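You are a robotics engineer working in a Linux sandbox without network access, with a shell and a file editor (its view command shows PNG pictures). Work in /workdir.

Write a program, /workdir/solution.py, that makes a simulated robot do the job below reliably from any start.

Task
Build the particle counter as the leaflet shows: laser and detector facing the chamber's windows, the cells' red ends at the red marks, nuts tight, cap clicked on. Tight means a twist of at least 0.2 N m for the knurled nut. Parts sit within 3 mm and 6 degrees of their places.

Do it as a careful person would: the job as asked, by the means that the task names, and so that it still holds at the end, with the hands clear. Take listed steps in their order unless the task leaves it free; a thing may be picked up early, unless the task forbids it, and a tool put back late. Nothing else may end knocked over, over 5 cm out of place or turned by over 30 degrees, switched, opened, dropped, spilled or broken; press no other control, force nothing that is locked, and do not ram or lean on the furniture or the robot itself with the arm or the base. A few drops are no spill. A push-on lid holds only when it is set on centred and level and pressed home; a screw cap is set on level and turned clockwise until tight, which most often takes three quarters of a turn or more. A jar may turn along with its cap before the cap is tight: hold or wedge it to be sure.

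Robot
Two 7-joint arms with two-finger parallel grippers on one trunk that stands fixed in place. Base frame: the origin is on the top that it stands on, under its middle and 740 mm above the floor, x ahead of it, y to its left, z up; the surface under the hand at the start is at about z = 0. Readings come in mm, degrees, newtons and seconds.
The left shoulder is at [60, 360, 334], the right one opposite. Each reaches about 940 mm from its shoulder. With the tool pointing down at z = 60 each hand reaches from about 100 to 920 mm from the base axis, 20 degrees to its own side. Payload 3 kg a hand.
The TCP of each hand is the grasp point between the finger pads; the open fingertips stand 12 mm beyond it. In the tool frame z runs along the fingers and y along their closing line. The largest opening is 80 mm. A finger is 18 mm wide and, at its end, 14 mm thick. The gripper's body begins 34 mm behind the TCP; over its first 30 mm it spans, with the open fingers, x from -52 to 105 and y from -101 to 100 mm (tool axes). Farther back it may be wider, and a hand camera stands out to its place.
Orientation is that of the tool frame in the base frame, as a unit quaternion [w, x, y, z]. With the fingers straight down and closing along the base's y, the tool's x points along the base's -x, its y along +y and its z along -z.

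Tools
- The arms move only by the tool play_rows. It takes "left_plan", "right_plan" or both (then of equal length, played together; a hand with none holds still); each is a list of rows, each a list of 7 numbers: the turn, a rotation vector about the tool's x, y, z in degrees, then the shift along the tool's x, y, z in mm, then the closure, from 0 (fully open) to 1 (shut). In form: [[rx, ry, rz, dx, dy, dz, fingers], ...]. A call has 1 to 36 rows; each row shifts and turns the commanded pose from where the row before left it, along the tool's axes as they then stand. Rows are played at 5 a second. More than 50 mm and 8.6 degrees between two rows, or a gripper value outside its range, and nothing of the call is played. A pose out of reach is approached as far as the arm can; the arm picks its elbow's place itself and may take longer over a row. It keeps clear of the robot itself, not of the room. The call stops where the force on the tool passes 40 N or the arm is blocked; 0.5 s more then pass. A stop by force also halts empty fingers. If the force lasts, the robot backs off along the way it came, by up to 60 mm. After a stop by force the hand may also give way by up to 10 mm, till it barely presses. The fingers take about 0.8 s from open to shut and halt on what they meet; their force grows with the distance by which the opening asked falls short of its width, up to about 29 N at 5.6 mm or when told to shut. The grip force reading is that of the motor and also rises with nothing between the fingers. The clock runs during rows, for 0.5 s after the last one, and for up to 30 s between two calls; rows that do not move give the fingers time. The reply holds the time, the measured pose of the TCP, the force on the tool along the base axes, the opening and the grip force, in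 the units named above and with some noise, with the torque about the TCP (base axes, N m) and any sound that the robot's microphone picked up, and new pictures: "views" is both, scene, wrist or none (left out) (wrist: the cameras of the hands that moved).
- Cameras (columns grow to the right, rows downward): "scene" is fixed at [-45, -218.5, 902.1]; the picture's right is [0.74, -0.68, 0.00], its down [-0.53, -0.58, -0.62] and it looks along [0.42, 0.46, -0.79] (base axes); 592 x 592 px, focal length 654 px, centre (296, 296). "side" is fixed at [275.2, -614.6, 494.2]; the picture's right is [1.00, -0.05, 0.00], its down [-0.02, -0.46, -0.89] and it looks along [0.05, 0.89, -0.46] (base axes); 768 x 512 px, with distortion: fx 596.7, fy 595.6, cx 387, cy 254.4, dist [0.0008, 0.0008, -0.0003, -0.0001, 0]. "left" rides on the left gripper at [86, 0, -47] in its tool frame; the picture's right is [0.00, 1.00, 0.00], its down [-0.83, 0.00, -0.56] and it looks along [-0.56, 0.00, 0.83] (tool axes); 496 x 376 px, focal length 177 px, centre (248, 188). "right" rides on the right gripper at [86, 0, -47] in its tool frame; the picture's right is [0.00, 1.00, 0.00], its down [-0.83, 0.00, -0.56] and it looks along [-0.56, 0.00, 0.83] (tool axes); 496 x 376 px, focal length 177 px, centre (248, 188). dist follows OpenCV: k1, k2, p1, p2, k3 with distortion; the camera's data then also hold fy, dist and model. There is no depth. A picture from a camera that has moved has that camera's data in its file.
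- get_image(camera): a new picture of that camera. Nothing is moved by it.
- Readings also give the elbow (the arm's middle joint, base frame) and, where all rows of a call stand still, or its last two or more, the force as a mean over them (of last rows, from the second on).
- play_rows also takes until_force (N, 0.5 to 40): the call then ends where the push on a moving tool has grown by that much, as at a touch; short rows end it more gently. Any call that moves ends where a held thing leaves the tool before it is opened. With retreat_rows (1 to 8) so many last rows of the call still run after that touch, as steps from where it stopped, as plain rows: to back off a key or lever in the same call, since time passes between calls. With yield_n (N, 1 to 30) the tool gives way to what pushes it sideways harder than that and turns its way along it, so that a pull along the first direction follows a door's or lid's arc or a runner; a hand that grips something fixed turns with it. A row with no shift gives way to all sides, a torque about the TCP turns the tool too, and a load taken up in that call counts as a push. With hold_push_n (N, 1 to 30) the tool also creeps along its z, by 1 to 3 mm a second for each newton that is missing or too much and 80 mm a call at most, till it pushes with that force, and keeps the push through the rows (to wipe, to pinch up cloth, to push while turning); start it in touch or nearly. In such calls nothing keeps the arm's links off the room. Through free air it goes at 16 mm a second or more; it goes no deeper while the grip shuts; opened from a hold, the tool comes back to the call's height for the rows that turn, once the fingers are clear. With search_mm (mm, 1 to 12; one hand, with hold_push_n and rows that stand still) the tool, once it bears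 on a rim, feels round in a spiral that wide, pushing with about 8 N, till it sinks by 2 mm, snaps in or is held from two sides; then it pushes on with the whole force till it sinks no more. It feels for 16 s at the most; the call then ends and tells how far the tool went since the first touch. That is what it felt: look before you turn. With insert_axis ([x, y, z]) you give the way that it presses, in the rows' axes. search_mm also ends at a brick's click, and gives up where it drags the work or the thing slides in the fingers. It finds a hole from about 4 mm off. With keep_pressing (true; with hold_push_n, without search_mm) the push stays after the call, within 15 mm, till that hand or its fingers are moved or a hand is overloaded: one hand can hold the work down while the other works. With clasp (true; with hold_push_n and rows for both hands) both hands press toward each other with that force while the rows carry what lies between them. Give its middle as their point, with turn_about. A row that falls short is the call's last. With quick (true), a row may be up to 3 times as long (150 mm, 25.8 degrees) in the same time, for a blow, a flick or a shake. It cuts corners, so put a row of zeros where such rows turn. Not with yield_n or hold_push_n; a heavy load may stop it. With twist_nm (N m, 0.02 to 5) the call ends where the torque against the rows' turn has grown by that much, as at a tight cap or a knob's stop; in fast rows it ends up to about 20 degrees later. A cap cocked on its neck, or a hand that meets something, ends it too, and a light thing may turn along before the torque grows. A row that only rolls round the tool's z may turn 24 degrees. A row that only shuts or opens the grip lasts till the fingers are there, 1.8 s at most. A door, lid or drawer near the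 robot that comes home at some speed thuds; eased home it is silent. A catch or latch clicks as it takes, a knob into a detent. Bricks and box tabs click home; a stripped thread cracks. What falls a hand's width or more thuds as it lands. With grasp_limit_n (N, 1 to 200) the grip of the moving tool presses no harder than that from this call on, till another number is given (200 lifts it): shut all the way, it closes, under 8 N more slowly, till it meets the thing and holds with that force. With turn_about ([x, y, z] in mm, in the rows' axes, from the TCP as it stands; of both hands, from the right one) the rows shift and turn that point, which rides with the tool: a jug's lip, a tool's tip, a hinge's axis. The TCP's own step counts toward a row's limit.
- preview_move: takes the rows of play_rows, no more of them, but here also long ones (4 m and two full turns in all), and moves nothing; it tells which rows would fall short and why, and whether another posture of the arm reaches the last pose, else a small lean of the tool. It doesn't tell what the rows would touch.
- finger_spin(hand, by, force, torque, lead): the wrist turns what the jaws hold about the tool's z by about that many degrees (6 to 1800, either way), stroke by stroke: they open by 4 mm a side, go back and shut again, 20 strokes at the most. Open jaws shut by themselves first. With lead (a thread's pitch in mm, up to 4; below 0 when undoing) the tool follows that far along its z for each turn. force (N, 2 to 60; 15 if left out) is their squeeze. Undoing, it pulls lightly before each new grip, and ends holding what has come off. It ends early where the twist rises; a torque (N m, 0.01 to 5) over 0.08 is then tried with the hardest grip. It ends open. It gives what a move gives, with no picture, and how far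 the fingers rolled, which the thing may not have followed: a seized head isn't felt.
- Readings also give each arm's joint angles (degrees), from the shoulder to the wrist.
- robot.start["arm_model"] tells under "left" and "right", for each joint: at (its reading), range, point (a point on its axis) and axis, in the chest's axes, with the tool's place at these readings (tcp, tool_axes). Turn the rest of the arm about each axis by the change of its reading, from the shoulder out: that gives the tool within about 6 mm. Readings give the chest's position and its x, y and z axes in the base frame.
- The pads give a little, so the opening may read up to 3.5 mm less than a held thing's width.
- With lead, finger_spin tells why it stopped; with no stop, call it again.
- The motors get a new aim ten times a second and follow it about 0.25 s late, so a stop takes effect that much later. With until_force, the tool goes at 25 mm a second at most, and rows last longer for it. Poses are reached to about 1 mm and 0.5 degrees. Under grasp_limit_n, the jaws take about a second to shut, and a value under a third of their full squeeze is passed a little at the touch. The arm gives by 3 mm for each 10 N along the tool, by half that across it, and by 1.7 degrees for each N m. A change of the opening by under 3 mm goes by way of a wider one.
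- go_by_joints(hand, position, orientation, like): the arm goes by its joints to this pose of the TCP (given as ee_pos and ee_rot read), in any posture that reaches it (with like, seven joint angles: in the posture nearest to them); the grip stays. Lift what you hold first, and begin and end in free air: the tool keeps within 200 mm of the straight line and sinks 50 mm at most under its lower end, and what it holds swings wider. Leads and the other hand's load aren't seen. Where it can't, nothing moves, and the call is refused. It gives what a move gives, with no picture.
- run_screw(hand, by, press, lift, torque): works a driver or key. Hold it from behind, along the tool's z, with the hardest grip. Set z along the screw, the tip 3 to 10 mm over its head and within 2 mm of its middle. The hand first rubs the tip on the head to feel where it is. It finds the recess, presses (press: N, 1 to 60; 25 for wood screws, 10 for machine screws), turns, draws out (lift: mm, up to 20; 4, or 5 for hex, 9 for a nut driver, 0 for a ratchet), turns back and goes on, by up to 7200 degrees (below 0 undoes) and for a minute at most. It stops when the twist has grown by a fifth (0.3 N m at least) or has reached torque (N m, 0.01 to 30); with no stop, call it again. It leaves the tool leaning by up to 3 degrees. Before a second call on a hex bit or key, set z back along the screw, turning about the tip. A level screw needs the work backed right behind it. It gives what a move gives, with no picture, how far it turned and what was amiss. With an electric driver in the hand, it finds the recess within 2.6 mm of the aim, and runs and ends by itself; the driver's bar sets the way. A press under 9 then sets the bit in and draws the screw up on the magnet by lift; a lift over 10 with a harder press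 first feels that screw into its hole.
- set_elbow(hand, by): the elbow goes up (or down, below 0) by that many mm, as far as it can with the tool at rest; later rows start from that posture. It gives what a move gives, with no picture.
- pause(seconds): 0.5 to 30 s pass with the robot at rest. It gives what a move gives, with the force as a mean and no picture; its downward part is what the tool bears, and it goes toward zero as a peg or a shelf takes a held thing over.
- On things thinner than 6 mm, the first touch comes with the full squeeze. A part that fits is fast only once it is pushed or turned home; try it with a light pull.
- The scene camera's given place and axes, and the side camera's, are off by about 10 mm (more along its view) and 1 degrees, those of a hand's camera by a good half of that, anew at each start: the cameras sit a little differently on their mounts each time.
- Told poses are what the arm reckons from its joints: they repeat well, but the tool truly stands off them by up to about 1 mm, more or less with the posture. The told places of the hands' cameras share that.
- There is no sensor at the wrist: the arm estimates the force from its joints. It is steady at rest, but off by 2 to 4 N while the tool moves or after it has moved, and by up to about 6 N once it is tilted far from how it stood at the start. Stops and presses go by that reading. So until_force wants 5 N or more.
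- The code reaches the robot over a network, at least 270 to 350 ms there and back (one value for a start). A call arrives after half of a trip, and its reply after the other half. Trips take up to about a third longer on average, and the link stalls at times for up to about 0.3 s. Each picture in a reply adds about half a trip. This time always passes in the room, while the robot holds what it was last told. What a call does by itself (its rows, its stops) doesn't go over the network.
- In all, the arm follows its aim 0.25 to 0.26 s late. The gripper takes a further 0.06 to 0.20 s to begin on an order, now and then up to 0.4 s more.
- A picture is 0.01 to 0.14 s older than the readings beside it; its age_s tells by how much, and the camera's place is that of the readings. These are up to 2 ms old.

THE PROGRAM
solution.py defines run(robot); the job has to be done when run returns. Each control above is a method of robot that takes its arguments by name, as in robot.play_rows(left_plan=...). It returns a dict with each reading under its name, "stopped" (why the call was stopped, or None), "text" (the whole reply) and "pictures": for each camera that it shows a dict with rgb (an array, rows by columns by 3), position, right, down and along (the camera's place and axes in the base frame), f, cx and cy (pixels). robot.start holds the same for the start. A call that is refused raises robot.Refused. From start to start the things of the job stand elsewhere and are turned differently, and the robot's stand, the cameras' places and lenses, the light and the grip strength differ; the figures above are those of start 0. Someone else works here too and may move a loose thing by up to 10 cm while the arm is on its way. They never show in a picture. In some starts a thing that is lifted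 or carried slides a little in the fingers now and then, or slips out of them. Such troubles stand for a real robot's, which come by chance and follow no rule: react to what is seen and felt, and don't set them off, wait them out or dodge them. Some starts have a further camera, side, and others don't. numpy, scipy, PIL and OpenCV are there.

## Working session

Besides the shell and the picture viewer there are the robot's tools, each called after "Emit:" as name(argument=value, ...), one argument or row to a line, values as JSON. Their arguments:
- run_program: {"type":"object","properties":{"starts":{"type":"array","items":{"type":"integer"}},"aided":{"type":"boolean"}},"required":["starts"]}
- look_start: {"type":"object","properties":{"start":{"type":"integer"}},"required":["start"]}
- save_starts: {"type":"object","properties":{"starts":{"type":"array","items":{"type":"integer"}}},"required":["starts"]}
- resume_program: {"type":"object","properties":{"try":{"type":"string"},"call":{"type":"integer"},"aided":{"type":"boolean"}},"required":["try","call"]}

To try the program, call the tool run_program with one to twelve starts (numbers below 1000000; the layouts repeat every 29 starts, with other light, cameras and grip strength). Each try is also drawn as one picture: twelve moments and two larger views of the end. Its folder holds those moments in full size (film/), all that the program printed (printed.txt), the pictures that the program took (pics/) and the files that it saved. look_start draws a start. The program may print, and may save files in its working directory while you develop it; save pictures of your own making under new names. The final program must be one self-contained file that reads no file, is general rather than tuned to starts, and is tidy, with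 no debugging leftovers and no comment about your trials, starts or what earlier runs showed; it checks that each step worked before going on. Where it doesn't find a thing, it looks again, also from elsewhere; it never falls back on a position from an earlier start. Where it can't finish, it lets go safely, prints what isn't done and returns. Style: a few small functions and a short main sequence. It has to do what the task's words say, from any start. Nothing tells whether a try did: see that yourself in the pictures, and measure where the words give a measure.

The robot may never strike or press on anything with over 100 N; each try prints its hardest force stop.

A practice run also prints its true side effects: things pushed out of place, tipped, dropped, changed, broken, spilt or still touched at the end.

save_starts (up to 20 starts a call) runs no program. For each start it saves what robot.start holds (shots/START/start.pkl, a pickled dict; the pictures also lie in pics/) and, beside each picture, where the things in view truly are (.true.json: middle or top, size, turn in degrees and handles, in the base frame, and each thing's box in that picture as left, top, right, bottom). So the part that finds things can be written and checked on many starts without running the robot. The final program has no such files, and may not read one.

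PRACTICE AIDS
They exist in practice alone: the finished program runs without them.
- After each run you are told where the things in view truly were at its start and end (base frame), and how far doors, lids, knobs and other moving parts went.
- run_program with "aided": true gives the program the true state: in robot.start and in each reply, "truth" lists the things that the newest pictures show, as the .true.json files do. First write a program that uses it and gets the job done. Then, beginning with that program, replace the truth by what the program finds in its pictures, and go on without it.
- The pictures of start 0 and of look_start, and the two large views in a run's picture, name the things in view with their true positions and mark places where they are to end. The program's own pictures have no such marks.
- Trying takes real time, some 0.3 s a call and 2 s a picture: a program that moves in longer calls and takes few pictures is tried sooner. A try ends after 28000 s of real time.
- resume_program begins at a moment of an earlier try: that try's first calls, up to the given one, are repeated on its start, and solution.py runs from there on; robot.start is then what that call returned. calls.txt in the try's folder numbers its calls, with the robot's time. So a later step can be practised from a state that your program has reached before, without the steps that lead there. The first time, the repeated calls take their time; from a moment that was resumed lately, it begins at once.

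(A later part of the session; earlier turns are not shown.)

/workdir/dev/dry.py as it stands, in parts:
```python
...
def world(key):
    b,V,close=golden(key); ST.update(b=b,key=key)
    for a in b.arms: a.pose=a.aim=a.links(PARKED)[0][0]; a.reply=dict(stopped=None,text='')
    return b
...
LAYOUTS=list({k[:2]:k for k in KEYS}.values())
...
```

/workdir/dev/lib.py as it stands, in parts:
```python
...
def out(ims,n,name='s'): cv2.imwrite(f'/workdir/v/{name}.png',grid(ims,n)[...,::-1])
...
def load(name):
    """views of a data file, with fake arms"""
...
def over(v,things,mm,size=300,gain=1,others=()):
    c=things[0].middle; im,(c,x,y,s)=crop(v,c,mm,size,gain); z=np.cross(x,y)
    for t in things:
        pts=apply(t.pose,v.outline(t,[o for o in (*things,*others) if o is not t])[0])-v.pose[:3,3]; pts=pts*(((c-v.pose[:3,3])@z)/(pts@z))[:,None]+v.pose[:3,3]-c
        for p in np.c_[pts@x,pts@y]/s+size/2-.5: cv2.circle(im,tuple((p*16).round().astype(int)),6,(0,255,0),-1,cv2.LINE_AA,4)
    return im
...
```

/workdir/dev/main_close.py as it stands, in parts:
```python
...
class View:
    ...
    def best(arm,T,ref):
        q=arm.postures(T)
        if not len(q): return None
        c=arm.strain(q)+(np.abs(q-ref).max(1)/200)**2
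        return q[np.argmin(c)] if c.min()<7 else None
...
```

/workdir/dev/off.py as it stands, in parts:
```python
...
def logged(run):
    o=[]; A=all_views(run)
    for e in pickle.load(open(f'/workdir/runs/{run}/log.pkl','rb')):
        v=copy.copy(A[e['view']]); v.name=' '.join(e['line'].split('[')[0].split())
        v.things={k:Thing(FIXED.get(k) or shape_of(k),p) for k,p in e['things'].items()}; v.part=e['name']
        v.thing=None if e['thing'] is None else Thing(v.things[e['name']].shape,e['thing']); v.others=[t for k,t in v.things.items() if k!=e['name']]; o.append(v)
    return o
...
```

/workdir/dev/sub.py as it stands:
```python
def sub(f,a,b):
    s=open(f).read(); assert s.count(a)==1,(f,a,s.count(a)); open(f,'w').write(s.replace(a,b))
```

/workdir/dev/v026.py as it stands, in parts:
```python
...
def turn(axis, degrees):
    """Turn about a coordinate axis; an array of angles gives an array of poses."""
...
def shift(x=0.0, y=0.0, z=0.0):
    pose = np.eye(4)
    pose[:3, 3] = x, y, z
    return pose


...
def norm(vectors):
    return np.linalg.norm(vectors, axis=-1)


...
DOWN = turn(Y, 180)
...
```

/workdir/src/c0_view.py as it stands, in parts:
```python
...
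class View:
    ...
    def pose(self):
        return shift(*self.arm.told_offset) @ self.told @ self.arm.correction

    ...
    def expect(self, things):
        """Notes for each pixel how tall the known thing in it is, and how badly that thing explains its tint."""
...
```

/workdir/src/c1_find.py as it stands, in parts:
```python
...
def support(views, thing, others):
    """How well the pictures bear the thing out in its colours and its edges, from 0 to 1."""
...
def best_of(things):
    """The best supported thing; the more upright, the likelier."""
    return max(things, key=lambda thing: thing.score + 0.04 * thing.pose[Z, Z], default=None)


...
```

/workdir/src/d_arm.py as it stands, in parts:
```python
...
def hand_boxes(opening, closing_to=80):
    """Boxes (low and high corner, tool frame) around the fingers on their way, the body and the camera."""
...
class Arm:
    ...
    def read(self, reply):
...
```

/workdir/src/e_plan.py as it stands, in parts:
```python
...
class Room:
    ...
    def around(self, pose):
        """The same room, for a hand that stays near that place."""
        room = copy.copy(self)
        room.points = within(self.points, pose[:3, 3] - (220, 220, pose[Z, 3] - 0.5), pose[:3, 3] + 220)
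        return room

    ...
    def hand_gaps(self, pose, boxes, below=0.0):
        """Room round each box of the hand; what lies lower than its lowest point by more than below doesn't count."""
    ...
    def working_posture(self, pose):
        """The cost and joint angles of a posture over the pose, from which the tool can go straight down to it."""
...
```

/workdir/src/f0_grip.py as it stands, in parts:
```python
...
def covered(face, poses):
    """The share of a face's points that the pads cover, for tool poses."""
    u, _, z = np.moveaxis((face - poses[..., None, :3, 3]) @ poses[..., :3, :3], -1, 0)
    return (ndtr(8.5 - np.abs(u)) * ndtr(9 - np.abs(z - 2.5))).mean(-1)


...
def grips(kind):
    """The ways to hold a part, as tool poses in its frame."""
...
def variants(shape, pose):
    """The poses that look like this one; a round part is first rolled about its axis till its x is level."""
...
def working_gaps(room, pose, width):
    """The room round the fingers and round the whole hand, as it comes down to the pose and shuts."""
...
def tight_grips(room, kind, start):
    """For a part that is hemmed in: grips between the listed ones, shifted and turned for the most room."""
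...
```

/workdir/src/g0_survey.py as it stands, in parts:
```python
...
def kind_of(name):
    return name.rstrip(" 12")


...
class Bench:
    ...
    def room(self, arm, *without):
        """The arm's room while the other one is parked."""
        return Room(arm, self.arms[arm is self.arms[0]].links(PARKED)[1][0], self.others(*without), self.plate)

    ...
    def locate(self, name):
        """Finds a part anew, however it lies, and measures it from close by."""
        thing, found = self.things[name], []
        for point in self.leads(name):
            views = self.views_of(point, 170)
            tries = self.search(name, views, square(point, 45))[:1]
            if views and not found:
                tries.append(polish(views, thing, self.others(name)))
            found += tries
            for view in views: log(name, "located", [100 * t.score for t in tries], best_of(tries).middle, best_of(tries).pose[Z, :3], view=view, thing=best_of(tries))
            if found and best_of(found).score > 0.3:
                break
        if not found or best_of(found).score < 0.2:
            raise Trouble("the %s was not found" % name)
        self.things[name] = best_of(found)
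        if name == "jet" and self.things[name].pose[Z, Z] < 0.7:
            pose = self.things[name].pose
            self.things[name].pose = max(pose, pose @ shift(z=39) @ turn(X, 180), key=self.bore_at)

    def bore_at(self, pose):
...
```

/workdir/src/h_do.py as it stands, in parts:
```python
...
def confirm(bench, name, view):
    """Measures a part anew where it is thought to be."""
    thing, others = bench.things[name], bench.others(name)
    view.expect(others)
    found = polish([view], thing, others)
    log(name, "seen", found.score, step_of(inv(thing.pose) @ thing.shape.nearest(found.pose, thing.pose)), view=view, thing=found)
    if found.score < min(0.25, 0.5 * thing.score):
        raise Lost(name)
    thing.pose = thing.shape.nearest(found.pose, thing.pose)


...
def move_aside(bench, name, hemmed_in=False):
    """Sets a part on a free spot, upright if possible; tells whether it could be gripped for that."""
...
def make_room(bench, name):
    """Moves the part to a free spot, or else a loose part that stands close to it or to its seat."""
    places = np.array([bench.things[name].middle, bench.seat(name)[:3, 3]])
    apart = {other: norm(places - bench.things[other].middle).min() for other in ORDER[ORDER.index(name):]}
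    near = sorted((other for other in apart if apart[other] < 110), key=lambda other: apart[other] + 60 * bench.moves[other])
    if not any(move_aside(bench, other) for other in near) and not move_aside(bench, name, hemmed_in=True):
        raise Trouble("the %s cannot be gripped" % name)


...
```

```bash
cd /workdir && cat dev/off.py | cut -c1-220; cat dev/t49.py; cat src/c0_view.py
```

```text
exec(open('/workdir/dev/lib.py').read())
import json
for f in sorted(glob.glob('/workdir/src/[f-k]*.py')): exec(compile(open(f).read(),f,'exec'),globals())
class FakeRobot:
    def __init__(s,start): s.start=start
def offline(n):
    """Bench and views of a recorded survey"""
    F=pickle.load(open(f'/workdir/dev/{n}.pkl','rb')); b=Bench(FakeRobot(F['start'])); A={a.side:a for a in b.arms}; V=[]
    for d in F['D']:
        a=A[d['side']]; a.pose=d['pose']; a.opening=d['opening']; v=View(a,d['pic']); v.name=d['name']; v.raw=d['pic']['rgb']; V.append(v)
    b.plate.pose,_=find_plate(V[:2]); first=True
    for a in b.arms[::-1]:
        W=[v for v in V if v.arm is a and v.name[:3]=='cal']; a.align(W); pose=calibrate(a,W,b.plate.pose)
        if first: b.plate.pose=shift(*pose[:2,3])@turn(Z,step_of(pose)[5]); first=False
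        a.shift_frame(b.plate.pose[:3,3]-pose[:3,3]); a.joints=PARKED
    b.things.update(plate=b.plate,neighbour=Thing(NEXT_KIT,b.plate.pose))
    b.things['leaflet']=find_leaflet(V[:2],b.plate,b.others())
    return b,V,F['start']['truth']
def mosaic(V,y0,z=8,s=1.0):
    x,y=np.meshgrid(np.arange(680,-20,-s),np.arange(y0+600,y0-600,-s),indexing='ij'); P=np.stack([x,y,0*x+z],-1); best=np.full(x.shape,1e9); im=np.zeros(x.shape+(3,),'u1')
    for v in V:
        px=v.pixels(P); c,r=np.moveaxis(np.int32(px.clip(0,v.size-1)+.5),-1,0); d=norm(P-v.pose[:3,3]); q=d*(d/v.pose[2,3])**2
        ok=v.inside(px)&(v.tops[r,c]<900)&(q<best); im[ok]=sample(v.raw,px)[ok]; best[ok]=q[ok]
    return im
def with_things(n):
    b,V,tr=offline(n)
    for k,p in pickle.load(open(f'/workdir/dev/{n}_things.pkl','rb')).items():
        if k not in b.things: b.things[k]=Thing(RACK if k=='rack' else shape_of(k),p)
    return b,V,tr
class LogArm:
    told_offset=np.zeros(3); correction=np.eye(4); pose=None
def logged_old(run):
    o=[]
    for e in pickle.load(open(f'/workdir/runs/{run}/log.pkl','rb')):
        a=LogArm(); a.mount=e['mount']; a.opening=e['opening']; P=e['pose']
        v=View(a,dict(rgb=e['rgb'],f=176.6,cx=248,cy=188,position=P[:3,3],right=P[:3,0],down=P[:3,1],along=P[:3,2])); v.raw=e['rgb']; v.name=' '.join(e['line'].split('[')[0].split())
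        sh=dict(rack=RACK,leaflet=LEAFLET,neighbour=NEXT_KIT,plate=PLATE,post=POST,left=ARM_FOOT,right=ARM_FOOT)
        v.things={k:Thing(sh.get(k) or shape_of(k),p) for k,p in e['things'].items()}; v.part=e['name']
        v.thing=None if e['thing'] is None else Thing(v.things[e['name']].shape,e['thing']); v.others=[t for k,t in v.things.items() if k!=e['name']]; o.append(v)
    return o
FIXED=dict(rack=RACK,leaflet=LEAFLET,neighbour=NEXT_KIT,plate=PLATE,post=POST,left=ARM_FOOT,right=ARM_FOOT)
def all_views(run):
    o=[]
    for e in pickle.load(open(f'/workdir/runs/{run}/views.pkl','rb')):
        a=LogArm(); a.mount=e['mount']; a.opening=e['opening']; P=e['pose']; rgb=cv2.imdecode(e['png'],1)
        v=View(a,dict(rgb=rgb,f=e['f'],cx=248,cy=188,position=P[:3,3],right=P[:3,0],down=P[:3,1],along=P[:3,2])); v.raw=rgb; v.t=e['t']; v.name='%.0f'%v.t; o.append(v)
    return o
def logged(run):
    o=[]; A=all_views(run)
    for e in pickle.load(open(f'/workdir/runs/{run}/log.pkl','rb')):
        v=copy.copy(A[e['view']]); v.name=' '.join(e['line'].split('[')[0].split())
        v.things={k:Thing(FIXED.get(k) or shape_of(k),p) for k,p in e['things'].items()}; v.part=e['name']
        v.thing=None if e['thing'] is None else Thing(v.things[e['name']].shape,e['thing']); v.others=[t for k,t in v.things.items() if k!=e['name']]; o.append(v)
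    return o
def show(V,n=5,size=300,mm=None,gain=1.2): out([over(v,[v.thing],mm or v.thing.shape.radius*2.2+25,size,gain,v.others) for v in V],n)
def state(run,name,start):
    st=pickle.load(open(f'/workdir/shots/{start%29}/start.pkl','rb')); b=Bench(FakeRobot(st)); S=pickle.load(open(f'/workdir/runs/{run}/{name}.pkl','rb'))
    sh=dict(rack=RACK,leaflet=LEAFLET,neighbour=NEXT_KIT); b.plate.pose=S['things']['plate']; b.things['plate']=b.plate
    for k,p in S['things'].items():
        if k not in b.things: b.things[k]=Thing(sh.get(k) or shape_of(k),p)
    for a in b.arms: a.joints=PARKED
    return b
def pic_views(run,start,last):
    """survey views of an old run, from its pics folder"""
    S=pickle.load(open(f'/workdir/runs/{run}/survey.pkl','rb')); o=[]
    for f in sorted(glob.glob(f'/workdir/runs/{run}/pics/*.json')):
        k,side=f.split('/')[-1][:-5].split('_')
        if side not in('left','right') or not 0<int(k)<=last: continue
        d=S['arms'][side=='right']; a=LogArm(); a.told_offset=d['told_offset']; a.correction=d['correction']; a.mount=d['told_mount']@d['correction']; a.opening=80
        p=json.load(open(f)); p['rgb']=cv2.imread(f[:-4]+'png')[...,::-1].copy(); v=View(a,p); v.raw=p['rgb']; v.name=k+side[0]; o.append(v)
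    return o
def truth_of(start):
    tr={}
    for f in glob.glob(f'/workdir/shots/{start%29}/**/*.true.json',recursive=True):
        j=json.load(open(f)); j=j if isinstance(j,list) else j.get('things')
        for t in j: tr[t['name'],tuple(t['centre'])]=t
    return list(tr.values())
def dataset(key):
    D=pickle.load(open(f'/workdir/dev/D/{key}.pkl','rb')); V=[]
    for k,e in enumerate(D['views']):
        a=LogArm(); a.mount=e['mount']; a.opening=e['opening']; P=e['pose']; rgb=cv2.imdecode(e['png'],1)
        v=View(a,dict(rgb=rgb,f=e['f'],cx=248,cy=188,position=P[:3,3],right=P[:3,0],down=P[:3,1],along=P[:3,2])); v.raw=rgb; v.name=f'{key}:{k}'; V.append(v)
    b=Bench(FakeRobot(pickle.load(open(f"/workdir/shots/{D['start']%29}/start.pkl",'rb')))); b.plate.pose=D['plate']
    b.things.update(plate=b.plate,neighbour=Thing(NEXT_KIT,b.plate.pose),leaflet=Thing(LEAFLET,D['leaflet']))
    for a in b.arms: a.joints=PARKED
    return b,V[:D['n']],truth_of(D['start']),{k:[V[i] for i in c] for k,c in D['close'].items()}
KEYS=[f.split('/')[-1][:-4] for f in sorted(glob.glob('/workdir/dev/D/*_*.pkl'))]
def golden(key):
    b,V,tr,close=dataset(key)
    for k,p in pickle.load(open(f'/workdir/dev/G/{key}.pkl','rb')).items():
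        if k not in b.things: b.things[k]=Thing(FIXED.get(k) or shape_of(k),p)
    return b,V,close
exec(open('/workdir/dev/off.py').read())
V=logged('029_start71')
W=[v for v in V if v.part=='jet' and v.t>130][:12]
o=[]
for v in W:
    c=v.pixels(v.thing.middle); d=norm(v.thing.middle-v.pose[:3,3]); h=28*v.focal/d*1.15
    M=np.array([[150/h,0,150-c[0]*150/h],[0,150/h,150-c[1]*150/h]]); im=cv2.warpAffine(v.raw,M,(300,300),flags=cv2.INTER_CUBIC)
    im=np.ascontiguousarray((im*1.4).clip(0,255).astype('u1')); p=v.pixels(apply(v.thing.pose,np.array([0,0,46.])))@M[:,:2].T+M[:,2]; cv2.circle(im,tuple(np.int32(p).tolist()),4,(0,255,0),1)
    cv2.putText(im,v.name+' %.0f'%d,(2,14),0,.45,(255,255,0)); o.append(im)
    T=v.thing; v.expect(v.others); fl=T.pose@shift(z=19.4)@turn(X,180)@shift(z=-19.4)
    print(v.name,[round(fitted([v],T.shape,p,v.others).score,2) for p in (T.pose,fl)],T.pose[:3,2].round(2))
out(o,4)
# ---------------------------------------------------------------- pictures

class View:
    """A picture of a hand camera, with its colours referred to the table's wood."""

    def __init__(self, arm, picture):
        self.arm, self.told = arm, camera_pose(picture)
        self.focal, self.centre = picture["f"], np.array([picture["cx"], picture["cy"]]) - 0.5
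        self.rgb = cv2.GaussianBlur(np.float32(picture["rgb"]), (0, 0), 0.5)
        self.size = np.array(self.rgb.shape[1::-1])
        self.tool, self.opening = arm.pose, arm.opening
        self.tints = against_wood(tint(self.rgb))

    @property
    def pose(self):
        return shift(*self.arm.told_offset) @ self.told @ self.arm.correction

    def foreign(self):
        """How badly some unknown thing would explain each pixel."""
        return np.min([strangeness(self.tints, colour) for colour in range(ANY)], 0).clip(None, 4) + 3

    def dots(self):
        """How far each pixel is (1) or is not (-1) darker than its surroundings in all directions."""
        light, cross = np.ascontiguousarray(self.tints[..., 2]), np.eye(9, dtype=np.uint8)
        lines = [np.ones((1, 11), np.uint8), np.ones((11, 1), np.uint8), cross, cross[::-1]]
        darker = np.min([cv2.morphologyEx(light, cv2.MORPH_CLOSE, line) for line in lines], 0) - light
        return 4 * np.sqrt(darker.clip(0, 0.25)) - 1

    def pixels(self, points, pose=None):
        pose = self.pose if pose is None else pose
        seen = (points - pose[:3, 3]) @ pose[:3, :3]
        return seen[..., :2] / np.maximum(seen[..., 2:], 1e-3) * self.focal + self.centre

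    def rays(self, pixels):
        return unit(np.c_[(pixels - self.centre) / self.focal, np.ones(len(pixels))]) @ self.pose[:3, :3].T

    def inside(self, pixels, margin=2):
        return ((pixels > margin) & (pixels < self.size - 1 - margin)).all(-1)

    def hand(self):
        return Thing(hand_shape(round(self.opening)), self.pose @ inv(self.arm.mount))

    def cast(self, things, pixels):
        return cast([*things, self.hand()], self.pose[:3, 3], self.rays(pixels))

    def expect(self, things):
        """Notes for each pixel how tall the known thing in it is, and how badly that thing explains its tint."""
        self.colours, self.tops = np.full(self.size[::-1], WOOD, np.uint8), np.zeros(self.size[::-1], np.float32)
        solids, pose = [], self.pose
        for thing in [*things, self.hand()]:
            points = apply(thing.pose, thing.shape.corners)
            ahead = (points - pose[:3, 3]) @ pose[:3, Z]
            table = np.c_[self.pixels(points).clip(-3000, 3000), points[:, Z], ahead]
            solids += zip(np.split(table, thing.shape.starts), thing.shape.colours)
        for table, colour in sorted(solids, key=lambda solid: solid[0][:, 2].max()):
            if table[:, 3].max() > 0:
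                hull = cv2.convexHull(np.int32(table[:, :2] * 16))
                cv2.fillConvexPoly(self.colours, hull, int(colour), shift=4)
                cv2.fillConvexPoly(self.tops, hull, 999 if colour == ANY and np.ptp(table[:, 2]) > 25
                                   else table[:, 2].max(), shift=4)
        self.unexplained = np.minimum(strangeness(self.tints, self.colours), self.foreign)

    def evidence(self, points, colours):
        """How far the picture speaks for (1) or against (-1) these colours at the points; and which of them show."""
        pixels = self.pixels(points)
        column, row = np.moveaxis(np.int32(pixels.clip(0, self.size - 1) + 0.5), -1, 0)
        shows = self.inside(pixels) & (self.tops[row, column] < points[..., Z] + 8) & (colours != ANY)
        evidence = np.tanh((self.unexplained[row, column] - strangeness(self.tints[row, column], colours)) / 2)
        evidence = np.where((colours == METAL) & (self.colours[row, column] == GREY), evidence.clip(0, 1), evidence)
        return np.where(colours == BORE, self.dots[row, column], evidence), shows

    def outline(self, thing, others):
        """The thing's edge points that show, their pixels, their normals and the change of tint across them."""
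        shape, eye = thing.shape, apply(inv(thing.pose), self.pose[:3, 3])
        facing = (shape.edge_faces * (eye - shape.edge_points)).sum(-1) > 0
        sharp = (shape.edge_faces[0] * shape.edge_faces[1]).sum(-1) < 0.8
        pixels = self.pixels(apply(thing.pose, shape.edge_points))
        k = np.flatnonzero(((facing[0] != facing[1]) | facing[0] & sharp) & self.inside(pixels, 4))
        way = self.pixels(apply(thing.pose, shape.edge_points[k] + 0.1 * shape.edge_ways[k])) - pixels[k]
        normals = unit(way)[:, ::-1] * (1, -1)
        sides = np.vstack([pixels[k] - 0.4 * normals, pixels[k] + 0.4 * normals])
        depth, owner, colour, face = (a.reshape(2, len(k), *a.shape[1:]) for a in self.cast([thing, *others], sides))
        distance = norm(eye - shape.edge_points[k])
        covered = ((depth < distance * 0.975) & (owner != 0)).any(0) | (depth < distance * 0.975).all(0)
        plain = (colour[0] == colour[1]) & (((face[0] * face[1]).sum(-1) > 0.8) | (colour[0] == DARK))
        shows = (owner == 0).any(0) & ~covered & ~plain & (colour != ANY).any(0)
        change = (TINTS[colour[1]] - TINTS[colour[0]]) * (colour < METAL).all(0)[:, None]
        return shape.edge_points[k][shows], pixels[k][shows], normals[shows], change[shows]

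    def match(self, thing, others, reach):
        """For each edge point that shows: the point, its normal, where the picture has that edge, and how surely."""
        points, pixels, normals, change = self.outline(thing, others)
        steps = np.arange(-reach - 2, reach + 2.1, 0.5)
        line = pixels[:, None] + steps[:, None] * normals[:, None]
        along = 0.7 * normals[:, None, ::-1] * (1, -1)
        rgb, tints = (sample(image, line + along) + sample(image, line - along) for image in (self.rgb, self.tints))
        slope = norm(rgb[:, 5:-1] - rgb[:, 1:-5]) + norm(rgb[:, 4:-2] - rgb[:, 2:-4])
        before, here, after = slope[:, :-2], slope[:, 1:-1], slope[:, 2:]
        seen = (tints[:, 7:-1] - tints[:, 1:-7]) / 2
        wanted = np.maximum(norm(change), 1e-6)[:, None]
        trust = np.where(wanted > 0.2, (seen * change[:, None]).sum(-1) / wanted / np.minimum(0.7 * wanted, 0.4),
                         np.minimum(norm(seen) / 0.25, 0.6)).clip(0, 1)
        trust *= (here >= before) & (here > after)
        best = np.arange(len(points)), (trust * np.sqrt(here) * np.exp(-(steps[4:-4] / reach) ** 2)).argmax(1)
        fine = (0.25 * (before - after) / np.minimum(before + after - 2 * here, -1e-6))[best].clip(-0.25, 0.25)
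        return points, normals, pixels + (steps[4:-4][best[1]] + fine)[:, None] * normals, trust[best]


def against_wood(tints):
    """Takes the camera's colour cast and the broad shadows out, going by the table's wood."""
    coarse, wood = tints[::4, ::4], TINTS[WOOD, :2]
    for spread in (0.1, 0.06, 0.04, 0.04):
        weights = np.exp(-(norm(coarse[..., :2] - wood) / spread) ** 2 / 2) * (coarse[..., 0] > 0.18) + 1e-9
        wood = np.average(coarse[..., :2], (0, 1), weights)
    usual = np.average(coarse[..., 2], None, weights)
    near = [cv2.GaussianBlur(np.float32(image), (0, 0), 9) for image in (weights * (coarse[..., 2] - usual), weights)]
    tints[..., 2] -= usual + cv2.resize(near[0] / (near[1] + 0.1), tints.shape[1::-1])
    tints[..., :2] -= wood - TINTS[WOOD, :2]
    return tints


def sample(image, pixels):
    """The image between its pixels, for a table of pixels."""
    if not pixels.size:
        return np.zeros(pixels.shape[:-1] + image.shape[2:])
    return cv2.remap(image, np.float32(pixels), None, cv2.INTER_LINEAR, borderMode=cv2.BORDER_REPLICATE)


@functools.lru_cache(None)
def hand_shape(opening):
    """What the hand may hide from its own camera."""
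    return Shape([block("any", *zip(low, high)) for low, high in hand_boxes(opening)[:7] + [(-1,) * 3, (1,) * 3]], 20)


def settle(misses, start, spread, rounds=4):
    """Robust least squares: the values, held near zero by their spreads, that make the weighted misses small."""
    values = np.array(start, float)
    for _ in range(rounds):
        miss, weight = misses(values)
        if weight[weight > 0.1].sum() < 3:
            break
        slopes = np.transpose([(misses(values + step)[0] - miss) / 0.01 for step in 0.01 * np.eye(len(values))])
        weight = weight / (1 + (miss / max(0.3, 1.2 * np.median(np.abs(miss[weight > 0.1])))) ** 2)
        stiffness = slopes.T * weight @ slopes + np.diag(1 / np.square(spread))
        values -= np.linalg.solve(stiffness, slopes.T * weight @ miss + values / np.square(spread))
    return values
```

```bash
cd /workdir && cat src/c1_find.py src/b00_colours.py
```

```text
# ---------------------------------------------------------------- finding things

LEVEL = (5, 5, 0, 0, 0, 10)


def calibrate(arm, views, plate_pose):
    """Finds how the camera truly sits on the hand, from views of the base plate; gives the plate's pose."""
    values = np.zeros(12)

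    def placing(values):
        return motion(values[:6]), nudged(plate_pose, values[6:])

    def misses(values):
        correction, pose = placing(values)
        return joined((view.pixels(apply(pose, points), view.pose @ inv(arm.correction) @ correction), *found)
                      for view, (points, *found) in matches)

    for shape, reach in [(SLAB, 24), (SLAB, 16), (SLAB, 8), (SLAB, 4), (PLATE, 4), (PLATE, 2.5), (PLATE, 1.5)]:
        arm.correction, pose = placing(values)
        matches = [(view, view.match(Thing(shape, pose), [], reach)) for view in views]
        values = settle(misses, values, [6, 6, 12, 0.6, 0.6, 0.6, 30, 30, 0.3, 0.005, 0.005, 1])
    arm.correction, pose = placing(values)
    return pose


def joined(matches):
    """Misses across the edges, and their weights, from (pixels, normals, found pixels, trust) of several views."""
    pixels, normals, found, trust = map(np.concatenate, zip(*matches))
    return ((pixels - found) * normals).sum(1), trust


def find_plate(views):
    """The grey slab with wood all round it."""
    x, y = np.meshgrid(np.arange(100, 700, 4.0), np.arange(-600, 800, 4.0))
    grey = seen = 0
    for view in views:
        pixels = view.pixels(np.stack([x, y, 0 * x + DECK], -1))
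        shows = view.inside(pixels) & (pixels[..., 1] < 0.75 * view.size[1])
        grey, seen = grey + shows * (norm(sample(view.tints, pixels)[..., :2]) < 0.18), seen + shows
    grey = (grey + 0.005) / (seen + 0.01)
    inner, outer = ndimage.uniform_filter(grey, (75, 42)), ndimage.uniform_filter(grey, (87, 54))
    score = inner - (outer * 87 * 54 - inner * 75 * 42) / (87 * 54 - 75 * 42)
    k = np.argmax(score)
    return shift(x.flat[k], y.flat[k]), score.flat[k]


def fit(views, thing, others, spread, reaches=(4, 2.5, 1.5), axes=np.eye(4)):
    """Moves the thing till its edges lie on those of the pictures; spread says how freely, along and about the axes."""
    pivot = shift(*thing.middle - axes[:3, 3]) @ axes
    start, values = inv(pivot) @ thing.pose, np.zeros(6)

    def misses(values):
        pose = pivot @ motion(values) @ start
        return joined((view.pixels(apply(pose, points)), *found) for view, (points, *found) in matches)

    for reach in reaches if views else ():
        matches = [(view, view.match(thing, others, reach)) for view in views]
        values = settle(misses, values, np.maximum(spread, 1e-3), 3)
        thing.pose = pivot @ motion(values) @ start


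def support(views, thing, others):
    """How well the pictures bear the thing out in its colours and its edges, from 0 to 1."""
    colour, edges = [np.zeros(10)], [np.zeros(10)]
    for view in views:
        points = apply(thing.pose, thing.shape.telling)
        depth, owner, colours, _ = view.cast([thing, *others], view.pixels(points))
        evidence, shows = view.evidence(points, colours)
        colour.append(evidence[shows & (owner == 0) & (depth > norm(points - view.pose[:3, 3]) - 1)])
        points, normals, found, trust = view.match(thing, others, 1.5)
        miss = ((view.pixels(apply(thing.pose, points)) - found) * normals).sum(1)
        edges.append(trust * np.exp(-miss ** 2))
    colour, edges = np.concatenate(colour), np.concatenate(edges)
    thing.support = colour.mean(), edges.mean()
    return (0.3 * min(colour.mean(), 1.5 * edges.mean()) + 0.7 * edges.mean()) * min(len(colour) / (35 * len(views) + 25), 1)


def likeness(views, shape, poses, count=120):
    """A quick measure of how well the colours of the pictures suit the shape, for many poses."""
    turned = poses[:, :3, :3].transpose(0, 2, 1)
    points, normals = shape.skin[:count] @ turned + poses[:, None, :3, 3], shape.skin_normals[:count] @ turned
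    total = weights = np.zeros(len(poses))
    for view in views:
        evidence, shows = view.evidence(points, shape.skin_colours[:count])
        weight = shows * (normals * unit(view.pose[:3, 3] - points)).sum(-1).clip(0, 1)
        total, weights = total + (weight * evidence).sum(1), weights + weight.sum(1)
    return total / (weights + 10)


def sides(shape, any_side):
    """Turns that put the shape on its foot, its sides or its top."""
    return [np.eye(4), *turn(X, [90, -90]), *turn(Y, [90, -90, 180])][:6 - (shape in SLENDER) if any_side else 1]


@functools.lru_cache(None)
def rests(shape, any_side):
    """The ways in which the shape can lie on the table, with its middle over the origin."""
    turns = turn(Z, np.arange(0, 360, 30 if shape.radius < 50 else 15))
    poses = [turns @ shape.resting(side @ shift(*-shape.middle), 0) for side in sides(shape, any_side)]
    return distinct(shape, np.vstack(poses), 99, 9)


def spots(views, colour, size, heights, area, count):
    """The places in the area where a patch of that colour and size shows best from all sides."""
    step = min(3.0, size / 3)
    x, y = np.meshgrid(*(np.arange(low, high, step) for low, high in area))
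    best = -np.inf
    for height in heights:
        total = seen = 0
        for view in views:
            evidence, shows = view.evidence(np.stack([x, y, 0 * x + height], -1), colour)
            weight = shows / (np.hypot(x - view.pose[X, 3], y - view.pose[Y, 3]) ** 2 + view.pose[Z, 3] ** 2)
            total, seen = total + evidence * weight, seen + weight
        core, around = (ndimage.gaussian_filter((total - 3e-6) / (seen + 6e-6), size / step / k) for k in (8, 1.5))
        best = np.maximum(best, core - around.clip(-0.3, 1))
    peaks = np.flatnonzero((best == ndimage.maximum_filter(best, int((size + 9) / step))) & (best > -0.2))
    return [(x.flat[k], y.flat[k]) for k in peaks[np.argsort(-best.flat[peaks])][:count]]


def climb(views, shape, poses, loose=False):
    """Lets the poses wander toward better likeness, dropping the worst; gives the rest and their scores."""
    random, stride = np.random.default_rng(0), min(2 + shape.radius / 5, 12)
    for scale in (1, 0.8, 0.6, 0.4, 0.3, 0.2, 0.15):
        steps = random.normal(size=(len(poses), max(4, 120 // len(poses)), 6)) * scale
        steps *= (stride, stride, 3 * loose, 10 * loose, 10 * loose, min(15, 500 / shape.radius))
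        steps[:, 0] = 0
        middles = poses @ np.r_[shape.middle, 1]
        tries = turn(X, steps[..., 3]) @ turn(Y, steps[..., 4]) @ turn(Z, steps[..., 5]) @ poses[:, None]
        tries[..., :3, 3] += (middles[:, None] - tries @ np.r_[shape.middle, 1])[..., :3] + steps[..., :3]
        scores = likeness(views, shape, tries.reshape(-1, 4, 4)).reshape(len(poses), -1)
        keep = np.argsort(-scores.max(1))[:max(4, len(poses) * 3 // 5)]
        poses, scores = tries[keep, scores.argmax(1)[keep]], scores.max(1)[keep]
    return poses, scores


def closest(views, point, count=6):
    """The nearest views in which the point is not hidden."""
    return sorted((view for view in views if view.evidence(np.asarray(point) + (0, 0, 15), WOOD)[1]),
                  key=lambda view: norm(view.pose[:3, 3] - point))[:count]


def overlap(thing, others):
    """How deep the thing reaches into the others."""
    points = apply(thing.pose, thing.shape.skin[:60])
    return max([other.shape.depth_of(apply(inv(other.pose), points)).max() for other in others
                if norm(other.middle - thing.middle) < other.shape.radius + thing.shape.radius], default=-99)


def fitted(views, shape, pose, others, spread=LEVEL):
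    """A thing that is fitted to the pictures from that pose on, with its score."""
    thing = Thing(shape, pose)
    fit(views, thing, others, spread, (4, 2.5, 1.5) if shape.radius < 50 else (7, 4, 2.5, 1.5))
    thing.score = support(views, thing, others) / (0.65 if shape in SLENDER else 1)
    thing.score -= 0.02 * np.clip(overlap(thing, others) - 1, 0, 12)
    return thing


def best_of(things):
    """The best supported thing; the more upright, the likelier."""
    return max(things, key=lambda thing: thing.score + 0.04 * thing.pose[Z, Z], default=None)


def distinct(shape, poses, distance, angle):
    """The poses, without those that look nearly like an earlier one."""
    kept = []
    for pose in poses:
        if all(norm(apply(pose - other, shape.middle)) > distance or shape.angle_between(pose, other) > angle for other in kept):
            kept.append(pose)
    return np.array(kept)


def look_alikes(thing, any_side):
    """The thing's pose, and those a quarter or half turn from it in which it fills about the same room."""
    shape, pivot = thing.shape, shift(z=thing.shape.middle[Z])
    level, size = apply(thing.pose, shape.corners)[:, Z].min(), np.ptp(shape.corners, axis=0)
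    poses = [shape.resting(thing.pose @ pivot @ side @ inv(pivot), level) for side in sides(shape, any_side)
             if np.abs(np.abs(side[:3, :3]) @ size - size).max() < 5]
    pivot = shift(*(thing.pose @ pivot)[:3, 3])
    return distinct(shape, np.vstack([pivot @ turn(Z, [0, 90, 180, 270]) @ inv(pivot) @ pose for pose in poses]), 99, 30)


def polish(views, thing, others):
    """Tries whether the thing faces another way, or leans on something."""
    shape, is_free = thing.shape, len(views) > 1 and thing.shape in SHAPES.values()
    lead = 0 if is_free else 0.2 if shape in SLENDER else 0.02
    for _ in range(3):
        before, *tries = [fitted(views, shape, pose, others) for pose in look_alikes(thing, is_free)]
        thing = best_of([before, *(other for other in tries if other.score > before.score + lead)])
        if thing is before:
            break
    if not is_free:
        return thing
    starts = [thing.pose, climb(views, shape, thing.pose[None], loose=True)[0][0]]
    leaning = best_of(fitted(views, shape, pose, others, (5, 5, 5, 10, 10, 10)) for pose in starts)
    differs = abs(leaning.middle[Z] - thing.middle[Z]) > 2 or norm(leaning.pose[Z, :3] - thing.pose[Z, :3]) > 0.12
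    return leaning if differs and leaning.score > thing.score * 1.1 + 0.01 else thing


def guesses(views, shape, others, area, any_side):
    """For each place that the colours suggest: how strongly, and some poses."""
    for number, (colour, point, size) in enumerate(shape.clues):
        ways = rests(shape, any_side and not number)
        clues = ways @ np.r_[point, 1]
        heights = {round(height / 4) * 4 + level for height in clues[:, Z] for level in (0, DECK)}
        for x, y in spots(views, COLOUR_NAMES.index(colour), size, heights, area, 10 // len(shape.clues)):
            starts = np.array([shift(x - clue[X], y - clue[Y], level) @ way
                               for level in sorted({0, level_at(others, x, y)}) for way, clue in zip(ways, clues)])
            poses, scores = (starts, [0]) if colour == "bore" else climb(closest(views, (x, y, 15)), shape, starts)
            yield max(scores[0], 0.3 if number else -1), poses


def search(views, shape, others, area, any_side=True):
    """The likeliest places of the shape in the area, the best first; the views must expect the others."""
    ranked = sorted(guesses(views, shape, others, area, any_side), key=lambda guess: -guess[0])
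    things = [best_of(fitted(closest(views, apply(pose, shape.middle)), shape, pose, others)
                      for pose in distinct(shape, poses, 3, 8))
              for score, poses in ranked if score > min(ranked[0][0], 0.45) - 0.3]
    things.sort(key=lambda thing: -thing.score)
    return [polish(closest(views, thing.middle), thing, others) for thing in things[:1]] + things[1:]


def level_at(things, x, y):
    """The height of the base plate or the tray, if one of them is at that place."""
    for thing in things:
        if thing.shape in (PLATE, TRAY):
            offset = np.abs(apply(inv(thing.pose), np.array([x, y, 0]))[:2])
            if (offset < thing.shape.corners[:8, :2].max(0) + 3).all():
                return thing.shape.corners[:8, Z].max()
    return 0


def find_leaflet(views, plate, others):
    """The white wedge behind the base plate."""
    for view in views:
        view.expect(others)
    found = []
    for x in range(110, 191, 16):
        poses = np.array([plate.pose @ shift(x, y) @ turn(Z, yaw) for y in range(-110, 111, 10) for yaw in (-6, 0, 6)])
        found.append(Thing(LEAFLET, poses[likeness(views, LEAFLET, poses, 2000).argmax()]))
        fit(views, found[-1], others, (10, 20, 0, 0, 0, 3), (10, 6, 4, 2))
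    return max(found, key=lambda thing: support(views, thing, others))
# ---------------------------------------------------------------- colours
# A tint is (red against blue, green against both, brightness against the table's), in logarithms.
# Each material has a usual tint, a spread of its saturation and a spread of its brightness.

COLOURS = {
    "wood": (0.36, 0.045, 0, 0.05, 0.13), "grey": (0, 0, 0.07, 0.04, 0.16), "white": (0.06, 0.006, 0.1, 0.06, 0.17),
    "dark": (0.17, 0.015, -0.47, 0.18, 0.16), "red": (0.72, -0.32, -0.22, 0.23, 0.19),
    "orange": (0.95, 0.07, -0.28, 0.23, 0.19), "gold": (0.73, 0.2, -0.15, 0.2, 0.18),
    "yellow": (0.68, 0.27, -0.1, 0.25, 0.18), "green": (-0.12, 0.37, -0.28, 0.17, 0.18),
    "teal": (-0.5, 0.29, -0.2, 0.22, 0.17), "blue": (-0.45, -0.07, -0.24, 0.21, 0.16),
    "purple": (-0.11, -0.3, -0.22, 0.13, 0.17), "navy": (-0.05, 0.14, -0.63, 0.13, 0.18),
    "bore": (0.15, 0.015, -0.5, 0.18, 0.16),
    "metal": (0.1, 0.008, 0.03, 0.11, 0.17), "any": (0, 0, 0, 1, 1),
}
COLOUR_NAMES = list(COLOURS)
WOOD, GREY, DARK, BORE, METAL, ANY = map(COLOUR_NAMES.index, ("wood", "grey", "dark", "bore", "metal", "any"))
TINTS, SATURATION_SPREAD, BRIGHTNESS_SPREAD = np.split(np.float32(list(COLOURS.values())), [3, 4], 1)
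HUES = np.float32(unit(TINTS[:, :2] + (1e-3, 1e-4)))
SPREADS = np.c_[SATURATION_SPREAD, 0.02 + 0.09 * norm(TINTS[:, :2] - (0.2, 0)), BRIGHTNESS_SPREAD].astype(np.float32)
SPREADS[[COLOUR_NAMES.index("green"), COLOUR_NAMES.index("navy")], 1] = 0.13


def tint(rgb):
    return np.log(rgb + 6) @ np.float32([[0.7, -0.4, 0.15], [0, 0.8, 0.15], [-0.7, -0.4, 0.15]])


def strangeness(tints, colours):
    """Minus the log likelihood that the materials show these tints."""
    a, b, light = np.moveaxis(tints - TINTS[colours], -1, 0)
    (cos, sin), spread = np.moveaxis(HUES[colours], -1, 0), np.moveaxis(SPREADS[colours], -1, 0)
    distance = ((a * cos + b * sin) / spread[0]) ** 2 + ((b * cos - a * sin) / spread[1]) ** 2 + (light / spread[2]) ** 2
    return 3.5 * np.log1p(distance / 4) + np.log(SPREADS.prod(1) / 1e-3)[colours]
```

```bash
cd /workdir && rm -f v/s.png; cat > dev/t51.py <<'EOF'
exec(open('/workdir/dev/off.py').read())
V=logged('034_start104')
W=[V[i] for i in (0,1)]+[v for v in V if v.part=='chamber'][:3]
for v in W:
    v.expect(v.others); print(v.name,support([v],v.thing,v.others),v.thing.support)
o=[over(v,[v.thing],v.thing.shape.radius*2.2+35,375,1.2,v.others) for v in W]
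o+= [cv2.resize(v.raw,(375,375)) for v in W[2:3]]
out(o,3)
EOF
python dev/t51.py; grep -n "def over" -A12 dev/lib.py | cut -c1-200
```

```text
162 jet seen 0.60 0.3870062148787291 (np.float64(0.5817408794336182), np.float64(0.336527143372808))
174 jet in hand 0.23 0.29 0.29 0.2946820048714173 (np.float64(0.29341459047282115), np.float64(0.2952251824708157))
236 chamber seen 0.21 0.21102571677650292 (np.float64(-0.14106074803238433), np.float64(0.36191991598031176))
253 chamber located 0.38676485838015845 (np.float64(0.22933334104716777), np.float64(0.45423550866572593))
253 chamber located 0.5528470889514586 (np.float64(0.15827932603218975), np.float64(0.7219475587740024))
72:def over(v,things,mm,size=300,gain=1,others=()):
73-    c=things[0].middle; im,(c,x,y,s)=crop(v,c,mm,size,gain); z=np.cross(x,y)
74-    for t in things:
75-        pts=apply(t.pose,v.outline(t,[o for o in (*things,*others) if o is not t])[0])-v.pose[:3,3]; pts=pts*(((c-v.pose[:3,3])@z)/(pts@z))[:,None]+v.pose[:3,3]-c
76-        for p in np.c_[pts@x,pts@y]/s+size/2-.5: cv2.circle(im,tuple((p*16).round().astype(int)),6,(0,255,0),-1,cv2.LINE_AA,4)
77-    return im
78-TN={'chamber':'scattering chamber','laser':'laser module','sleeve':'sheath sleeve','jet':'sample jet','capsule':'exhaust capsule','pump':'air pump','cell':'battery cell','spacer':'spacer sleeve',
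79- 'white lens':'shaping lens','red lens':'aperture plate','blue lens':'focusing lens','green lens':'detector plate','purple lens':'collecting lens','yellow lens':'beam stop'}
80-def true_things(tr):
81-    o=[]
82-    for n,m in TN.items():
83-        for t in tr:
84-            if t['name']==m and not t['tilt']: th=Thing(SHAPES[n],shift(*t['centre'])@turn(Z,t['yaw']+90)@shift(*-SHAPES[n].middle)); th.name=n; o.append(th)
```

View /workdir/v/s.png

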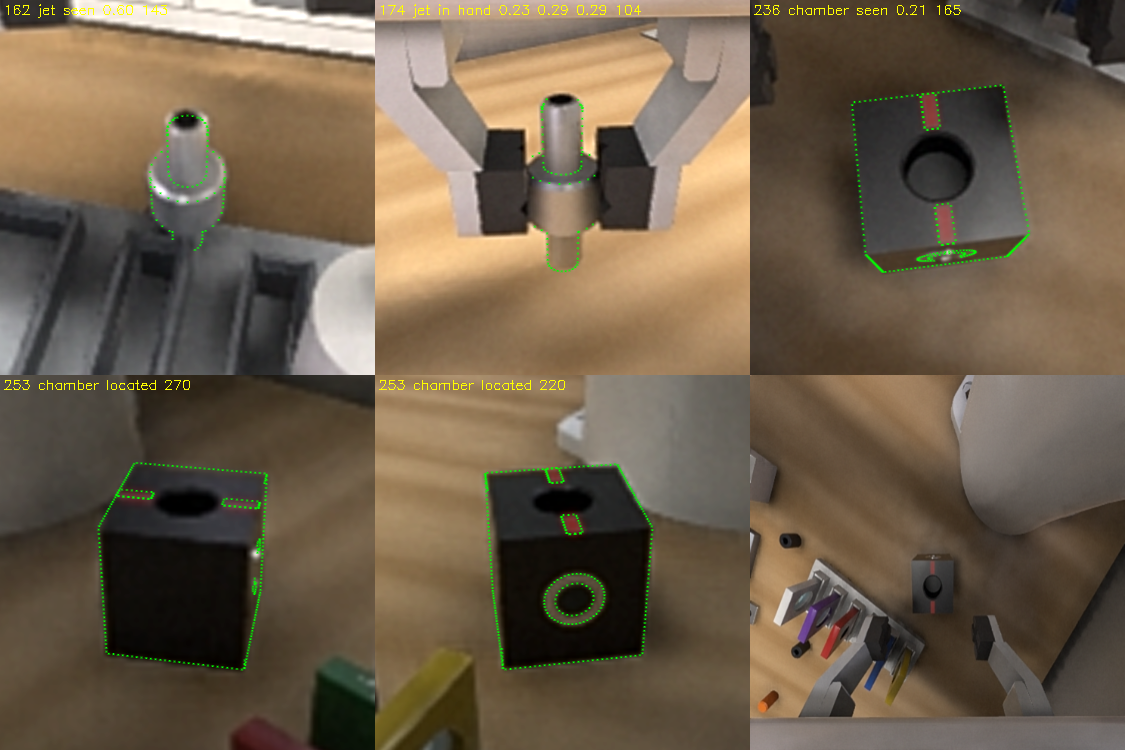

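```bash
cd /workdir && grep -n "class Thing" -A16 src/b05_shapes.py; cat > dev/t50.py <<'EOF'
__name__='x'; exec(open('/workdir/dev/dry.py').read())
lay,name='07','spacer 1'
b=world([k for k in LAYOUTS if k[:2]==lay][0])
for k,p in pickle.load(open(f'/workdir/dev/stuck_{lay}.pkl','rb')).items(): b.things[k].pose=p
th=b.things[name]; print(th.middle)
for wo in ([],['capsule'],['capsule','stand']):
  rooms=[b.room(a,name,*wo) for a in b.arms]; here=rooms[0].around(th.pose); t0=time.process_time()
  G=tight_grips(here,kind_of(name),th.pose); print(wo,len(G),time.process_time()-t0)
  for g in G:
    p=variants(th.shape,th.pose)[0]@g.pose; print('  gaps %.1f %.1f'%working_gaps(here,p,g.width),'z',p[:3,2].round(2),'xz %.2f yz %.2f'%tuple(p[2,:2]),(p[:3,3]-th.middle).round(1),['%.0f'%r.working_posture(p)[0] for r in rooms])
rooms=[b.room(a,name,'capsule') for a in b.arms]; here=rooms[0].around(th.pose)
face=grips('spacer')[0].face; most=grips('spacer')[0].most
for lean in (25,30,35,40,45,-45,-50,-55):
  R=[]
  for yaw in range(-45,46,5):
    for dx in range(0,20,2):
      for z in range(6,26,2):
        P=turn(Z,yaw)@shift(dx,0,z)@turn(Y,abs(lean))@DOWN@turn(Z,180*(lean>0)); c=covered(face,P)/most
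        if c>.2:
          p=shift(*th.pose[:3,3])@P; g=here.hand_gaps(shift(z=-1.2)@p,hand_boxes(19.8,14.8)); R.append((round(float(g.min()),1),int(g.argmin()),yaw,dx,z,round(float(c),2)))
  print(lean,sorted(R)[::-1][:3])
EOF
python dev/t50.py
```

```text
114:class Thing:
115-    """A shape at a pose; its score tells how well the pictures bore that out."""
116-
117-    def __init__(self, shape, pose):
118-        self.shape, self.pose, self.score = shape, pose, 1.0
119-
120-    @property
121-    def middle(self):
122-        return apply(self.pose, self.shape.middle)
123-
124-
125-def cast(things, origin, rays):
126-    """Distance, owner, colour and normal of what each ray meets first; owner -1 is the table."""
127-    with np.errstate(divide="ignore"):
128-        depth = np.where(rays[:, Z] < 0, -origin[Z] / rays[:, Z], 1e5)
129-    owner, colour, normal = np.full(len(rays), -1), np.full(len(rays), WOOD), np.tile([0, 0, 1.0], (len(rays), 1))
130-    for number, thing in enumerate(things):
[171.53 329.2    7.  ]
[] 0 3.879124822
['capsule'] 4 3.7200175820000005
  gaps 2.6 0.7 z [-0.58 -0.01 -0.81] xz -0.58 yz 0.00 [ 8.9  0.1 10.8] ['inf', '2']
  gaps 2.7 1.0 z [-0.76  0.08 -0.65] xz 0.76 yz -0.00 [ 5.6 -0.6 14. ] ['7', '2']
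  gaps 2.6 0.7 z [-0.77  0.08 -0.64] xz 0.77 yz -0.00 [ 5.5 -0.6 14. ] ['7', '2']
  gaps 1.5 -0.2 z [-0.6   0.01 -0.8 ] xz -0.60 yz 0.00 [ 5.5 -0.1 14.2] ['inf', '2']
['capsule', 'stand'] 5 3.745799657000001
  gaps 5.5 3.7 z [-0.76  0.21 -0.62] xz 0.78 yz -0.00 [ 8.8 -2.4  8.8] ['4', '1']
  gaps 5.0 5.0 z [-0.78  0.24 -0.58] xz 0.81 yz -0.00 [ 7.5 -2.3 10.7] ['4', '1']
  gaps 3.1 0.8 z [-0.58 -0.01 -0.81] xz -0.58 yz 0.00 [ 9.4  0.1 10.7] ['inf', '2']
  gaps 1.2 -0.8 z [-0.43  0.4  -0.81] xz -0.59 yz 0.00 [ 6.8 -6.4 11.5] ['inf', '2']
  gaps 2.5 0.5 z [-0.58 -0.04 -0.81] xz -0.58 yz 0.00 [ 9.8  0.6 10.6] ['inf', '2']
25 [(-6.2, 8, -15, 10, 14, 0.42), (-6.2, 8, -20, 10, 14, 0.42), (-6.3, 8, -10, 10, 14, 0.42)]
30 [(-2.1, 8, -5, 10, 14, 0.44), (-2.4, 8, -5, 10, 12, 0.46), (-2.7, 8, 0, 10, 12, 0.46)]
35 [(1.0, 8, 0, 10, 18, 0.24), (0.1, 8, 10, 10, 18, 0.24), (0.1, 8, 5, 10, 18, 0.24)]
40 [(-1.0, 13, -5, 8, 14, 0.58), (-1.0, 0, 25, 12, 16, 0.21), (-1.0, 0, 25, 12, 14, 0.25)]
45 [(-1.0, 4, 20, 4, 18, 0.58), (-1.0, 3, 20, 4, 20, 0.45), (-1.0, 0, 25, 8, 18, 0.32)]
-45 [(-3.8, 10, 25, 6, 20, 0.32), (-3.9, 10, 25, 4, 20, 0.45), (-4.1, 12, 0, 6, 20, 0.32)]
-50 [(1.5, 0, -5, 4, 24, 0.23), (1.0, 6, -5, 6, 22, 0.22), (0.7, 10, -5, 4, 22, 0.36)]
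-55 [(0.6, 6, -5, 2, 22, 0.29), (0.5, 0, -5, 4, 24, 0.23), (0.1, 6, -5, 0, 20, 0.33)]
```

```bash
cd /workdir && cat > /tmp/e3.py <<'EOF'
exec(open('/workdir/dev/sub.py').read())
sub('src/h_do.py','''    near = sorted((other for other in apart if apart[other] < 110), key=lambda other: apart[other] + 60 * bench.moves[other])
    if not any(move_aside(bench, other) for other in near) and not move_aside(bench, name, hemmed_in=True):
''','''    moves = [(apart[other] + 60 * bench.moves[other], other, False) for other in apart if apart[other] < 150]
    if not any(move_aside(bench, other, hemmed_in) for _, other, hemmed_in in sorted([*moves, (110, name, True)])):
''')
sub('src/b05_shapes.py','''"""A shape at a pose; its score tells how well the pictures bore that out."""''','''"""A shape at a pose, with how well the pictures bore that out and how often it was found there."""''')
sub('src/b05_shapes.py','self.shape, self.pose, self.score = shape, pose, 1.0','self.shape, self.pose, self.score, self.finds = shape, pose, 1.0, 1')
sub('src/h_do.py','if found.score < min(0.25, 0.5 * thing.score):','if found.score * thing.finds < min(0.25, 0.5 * thing.score):')
sub('src/g0_survey.py','''        self.things[name] = best_of(found)
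        if name == "jet" and self.things[name].pose[Z, Z] < 0.7:
            pose = self.things[name].pose
            self.things[name].pose = max(pose, pose @ shift(z=39) @ turn(X, 180), key=self.bore_at)
''','''        self.things[name] = best = best_of(found)
        best.finds += thing.finds * (norm(best.middle - thing.middle) < 3)
        if name == "jet" and best.pose[Z, Z] < 0.7:
            best.pose = max(best.pose, best.pose @ shift(z=39) @ turn(X, 180), key=self.bore_at)
''')
EOF
python /tmp/e3.py; ./mk.sh dev/logger.py; (timeout 1500 python dev/dry.py 07 > /tmp/dry07.txt 2>&1 &)
```

```text
1919 solution.py
```

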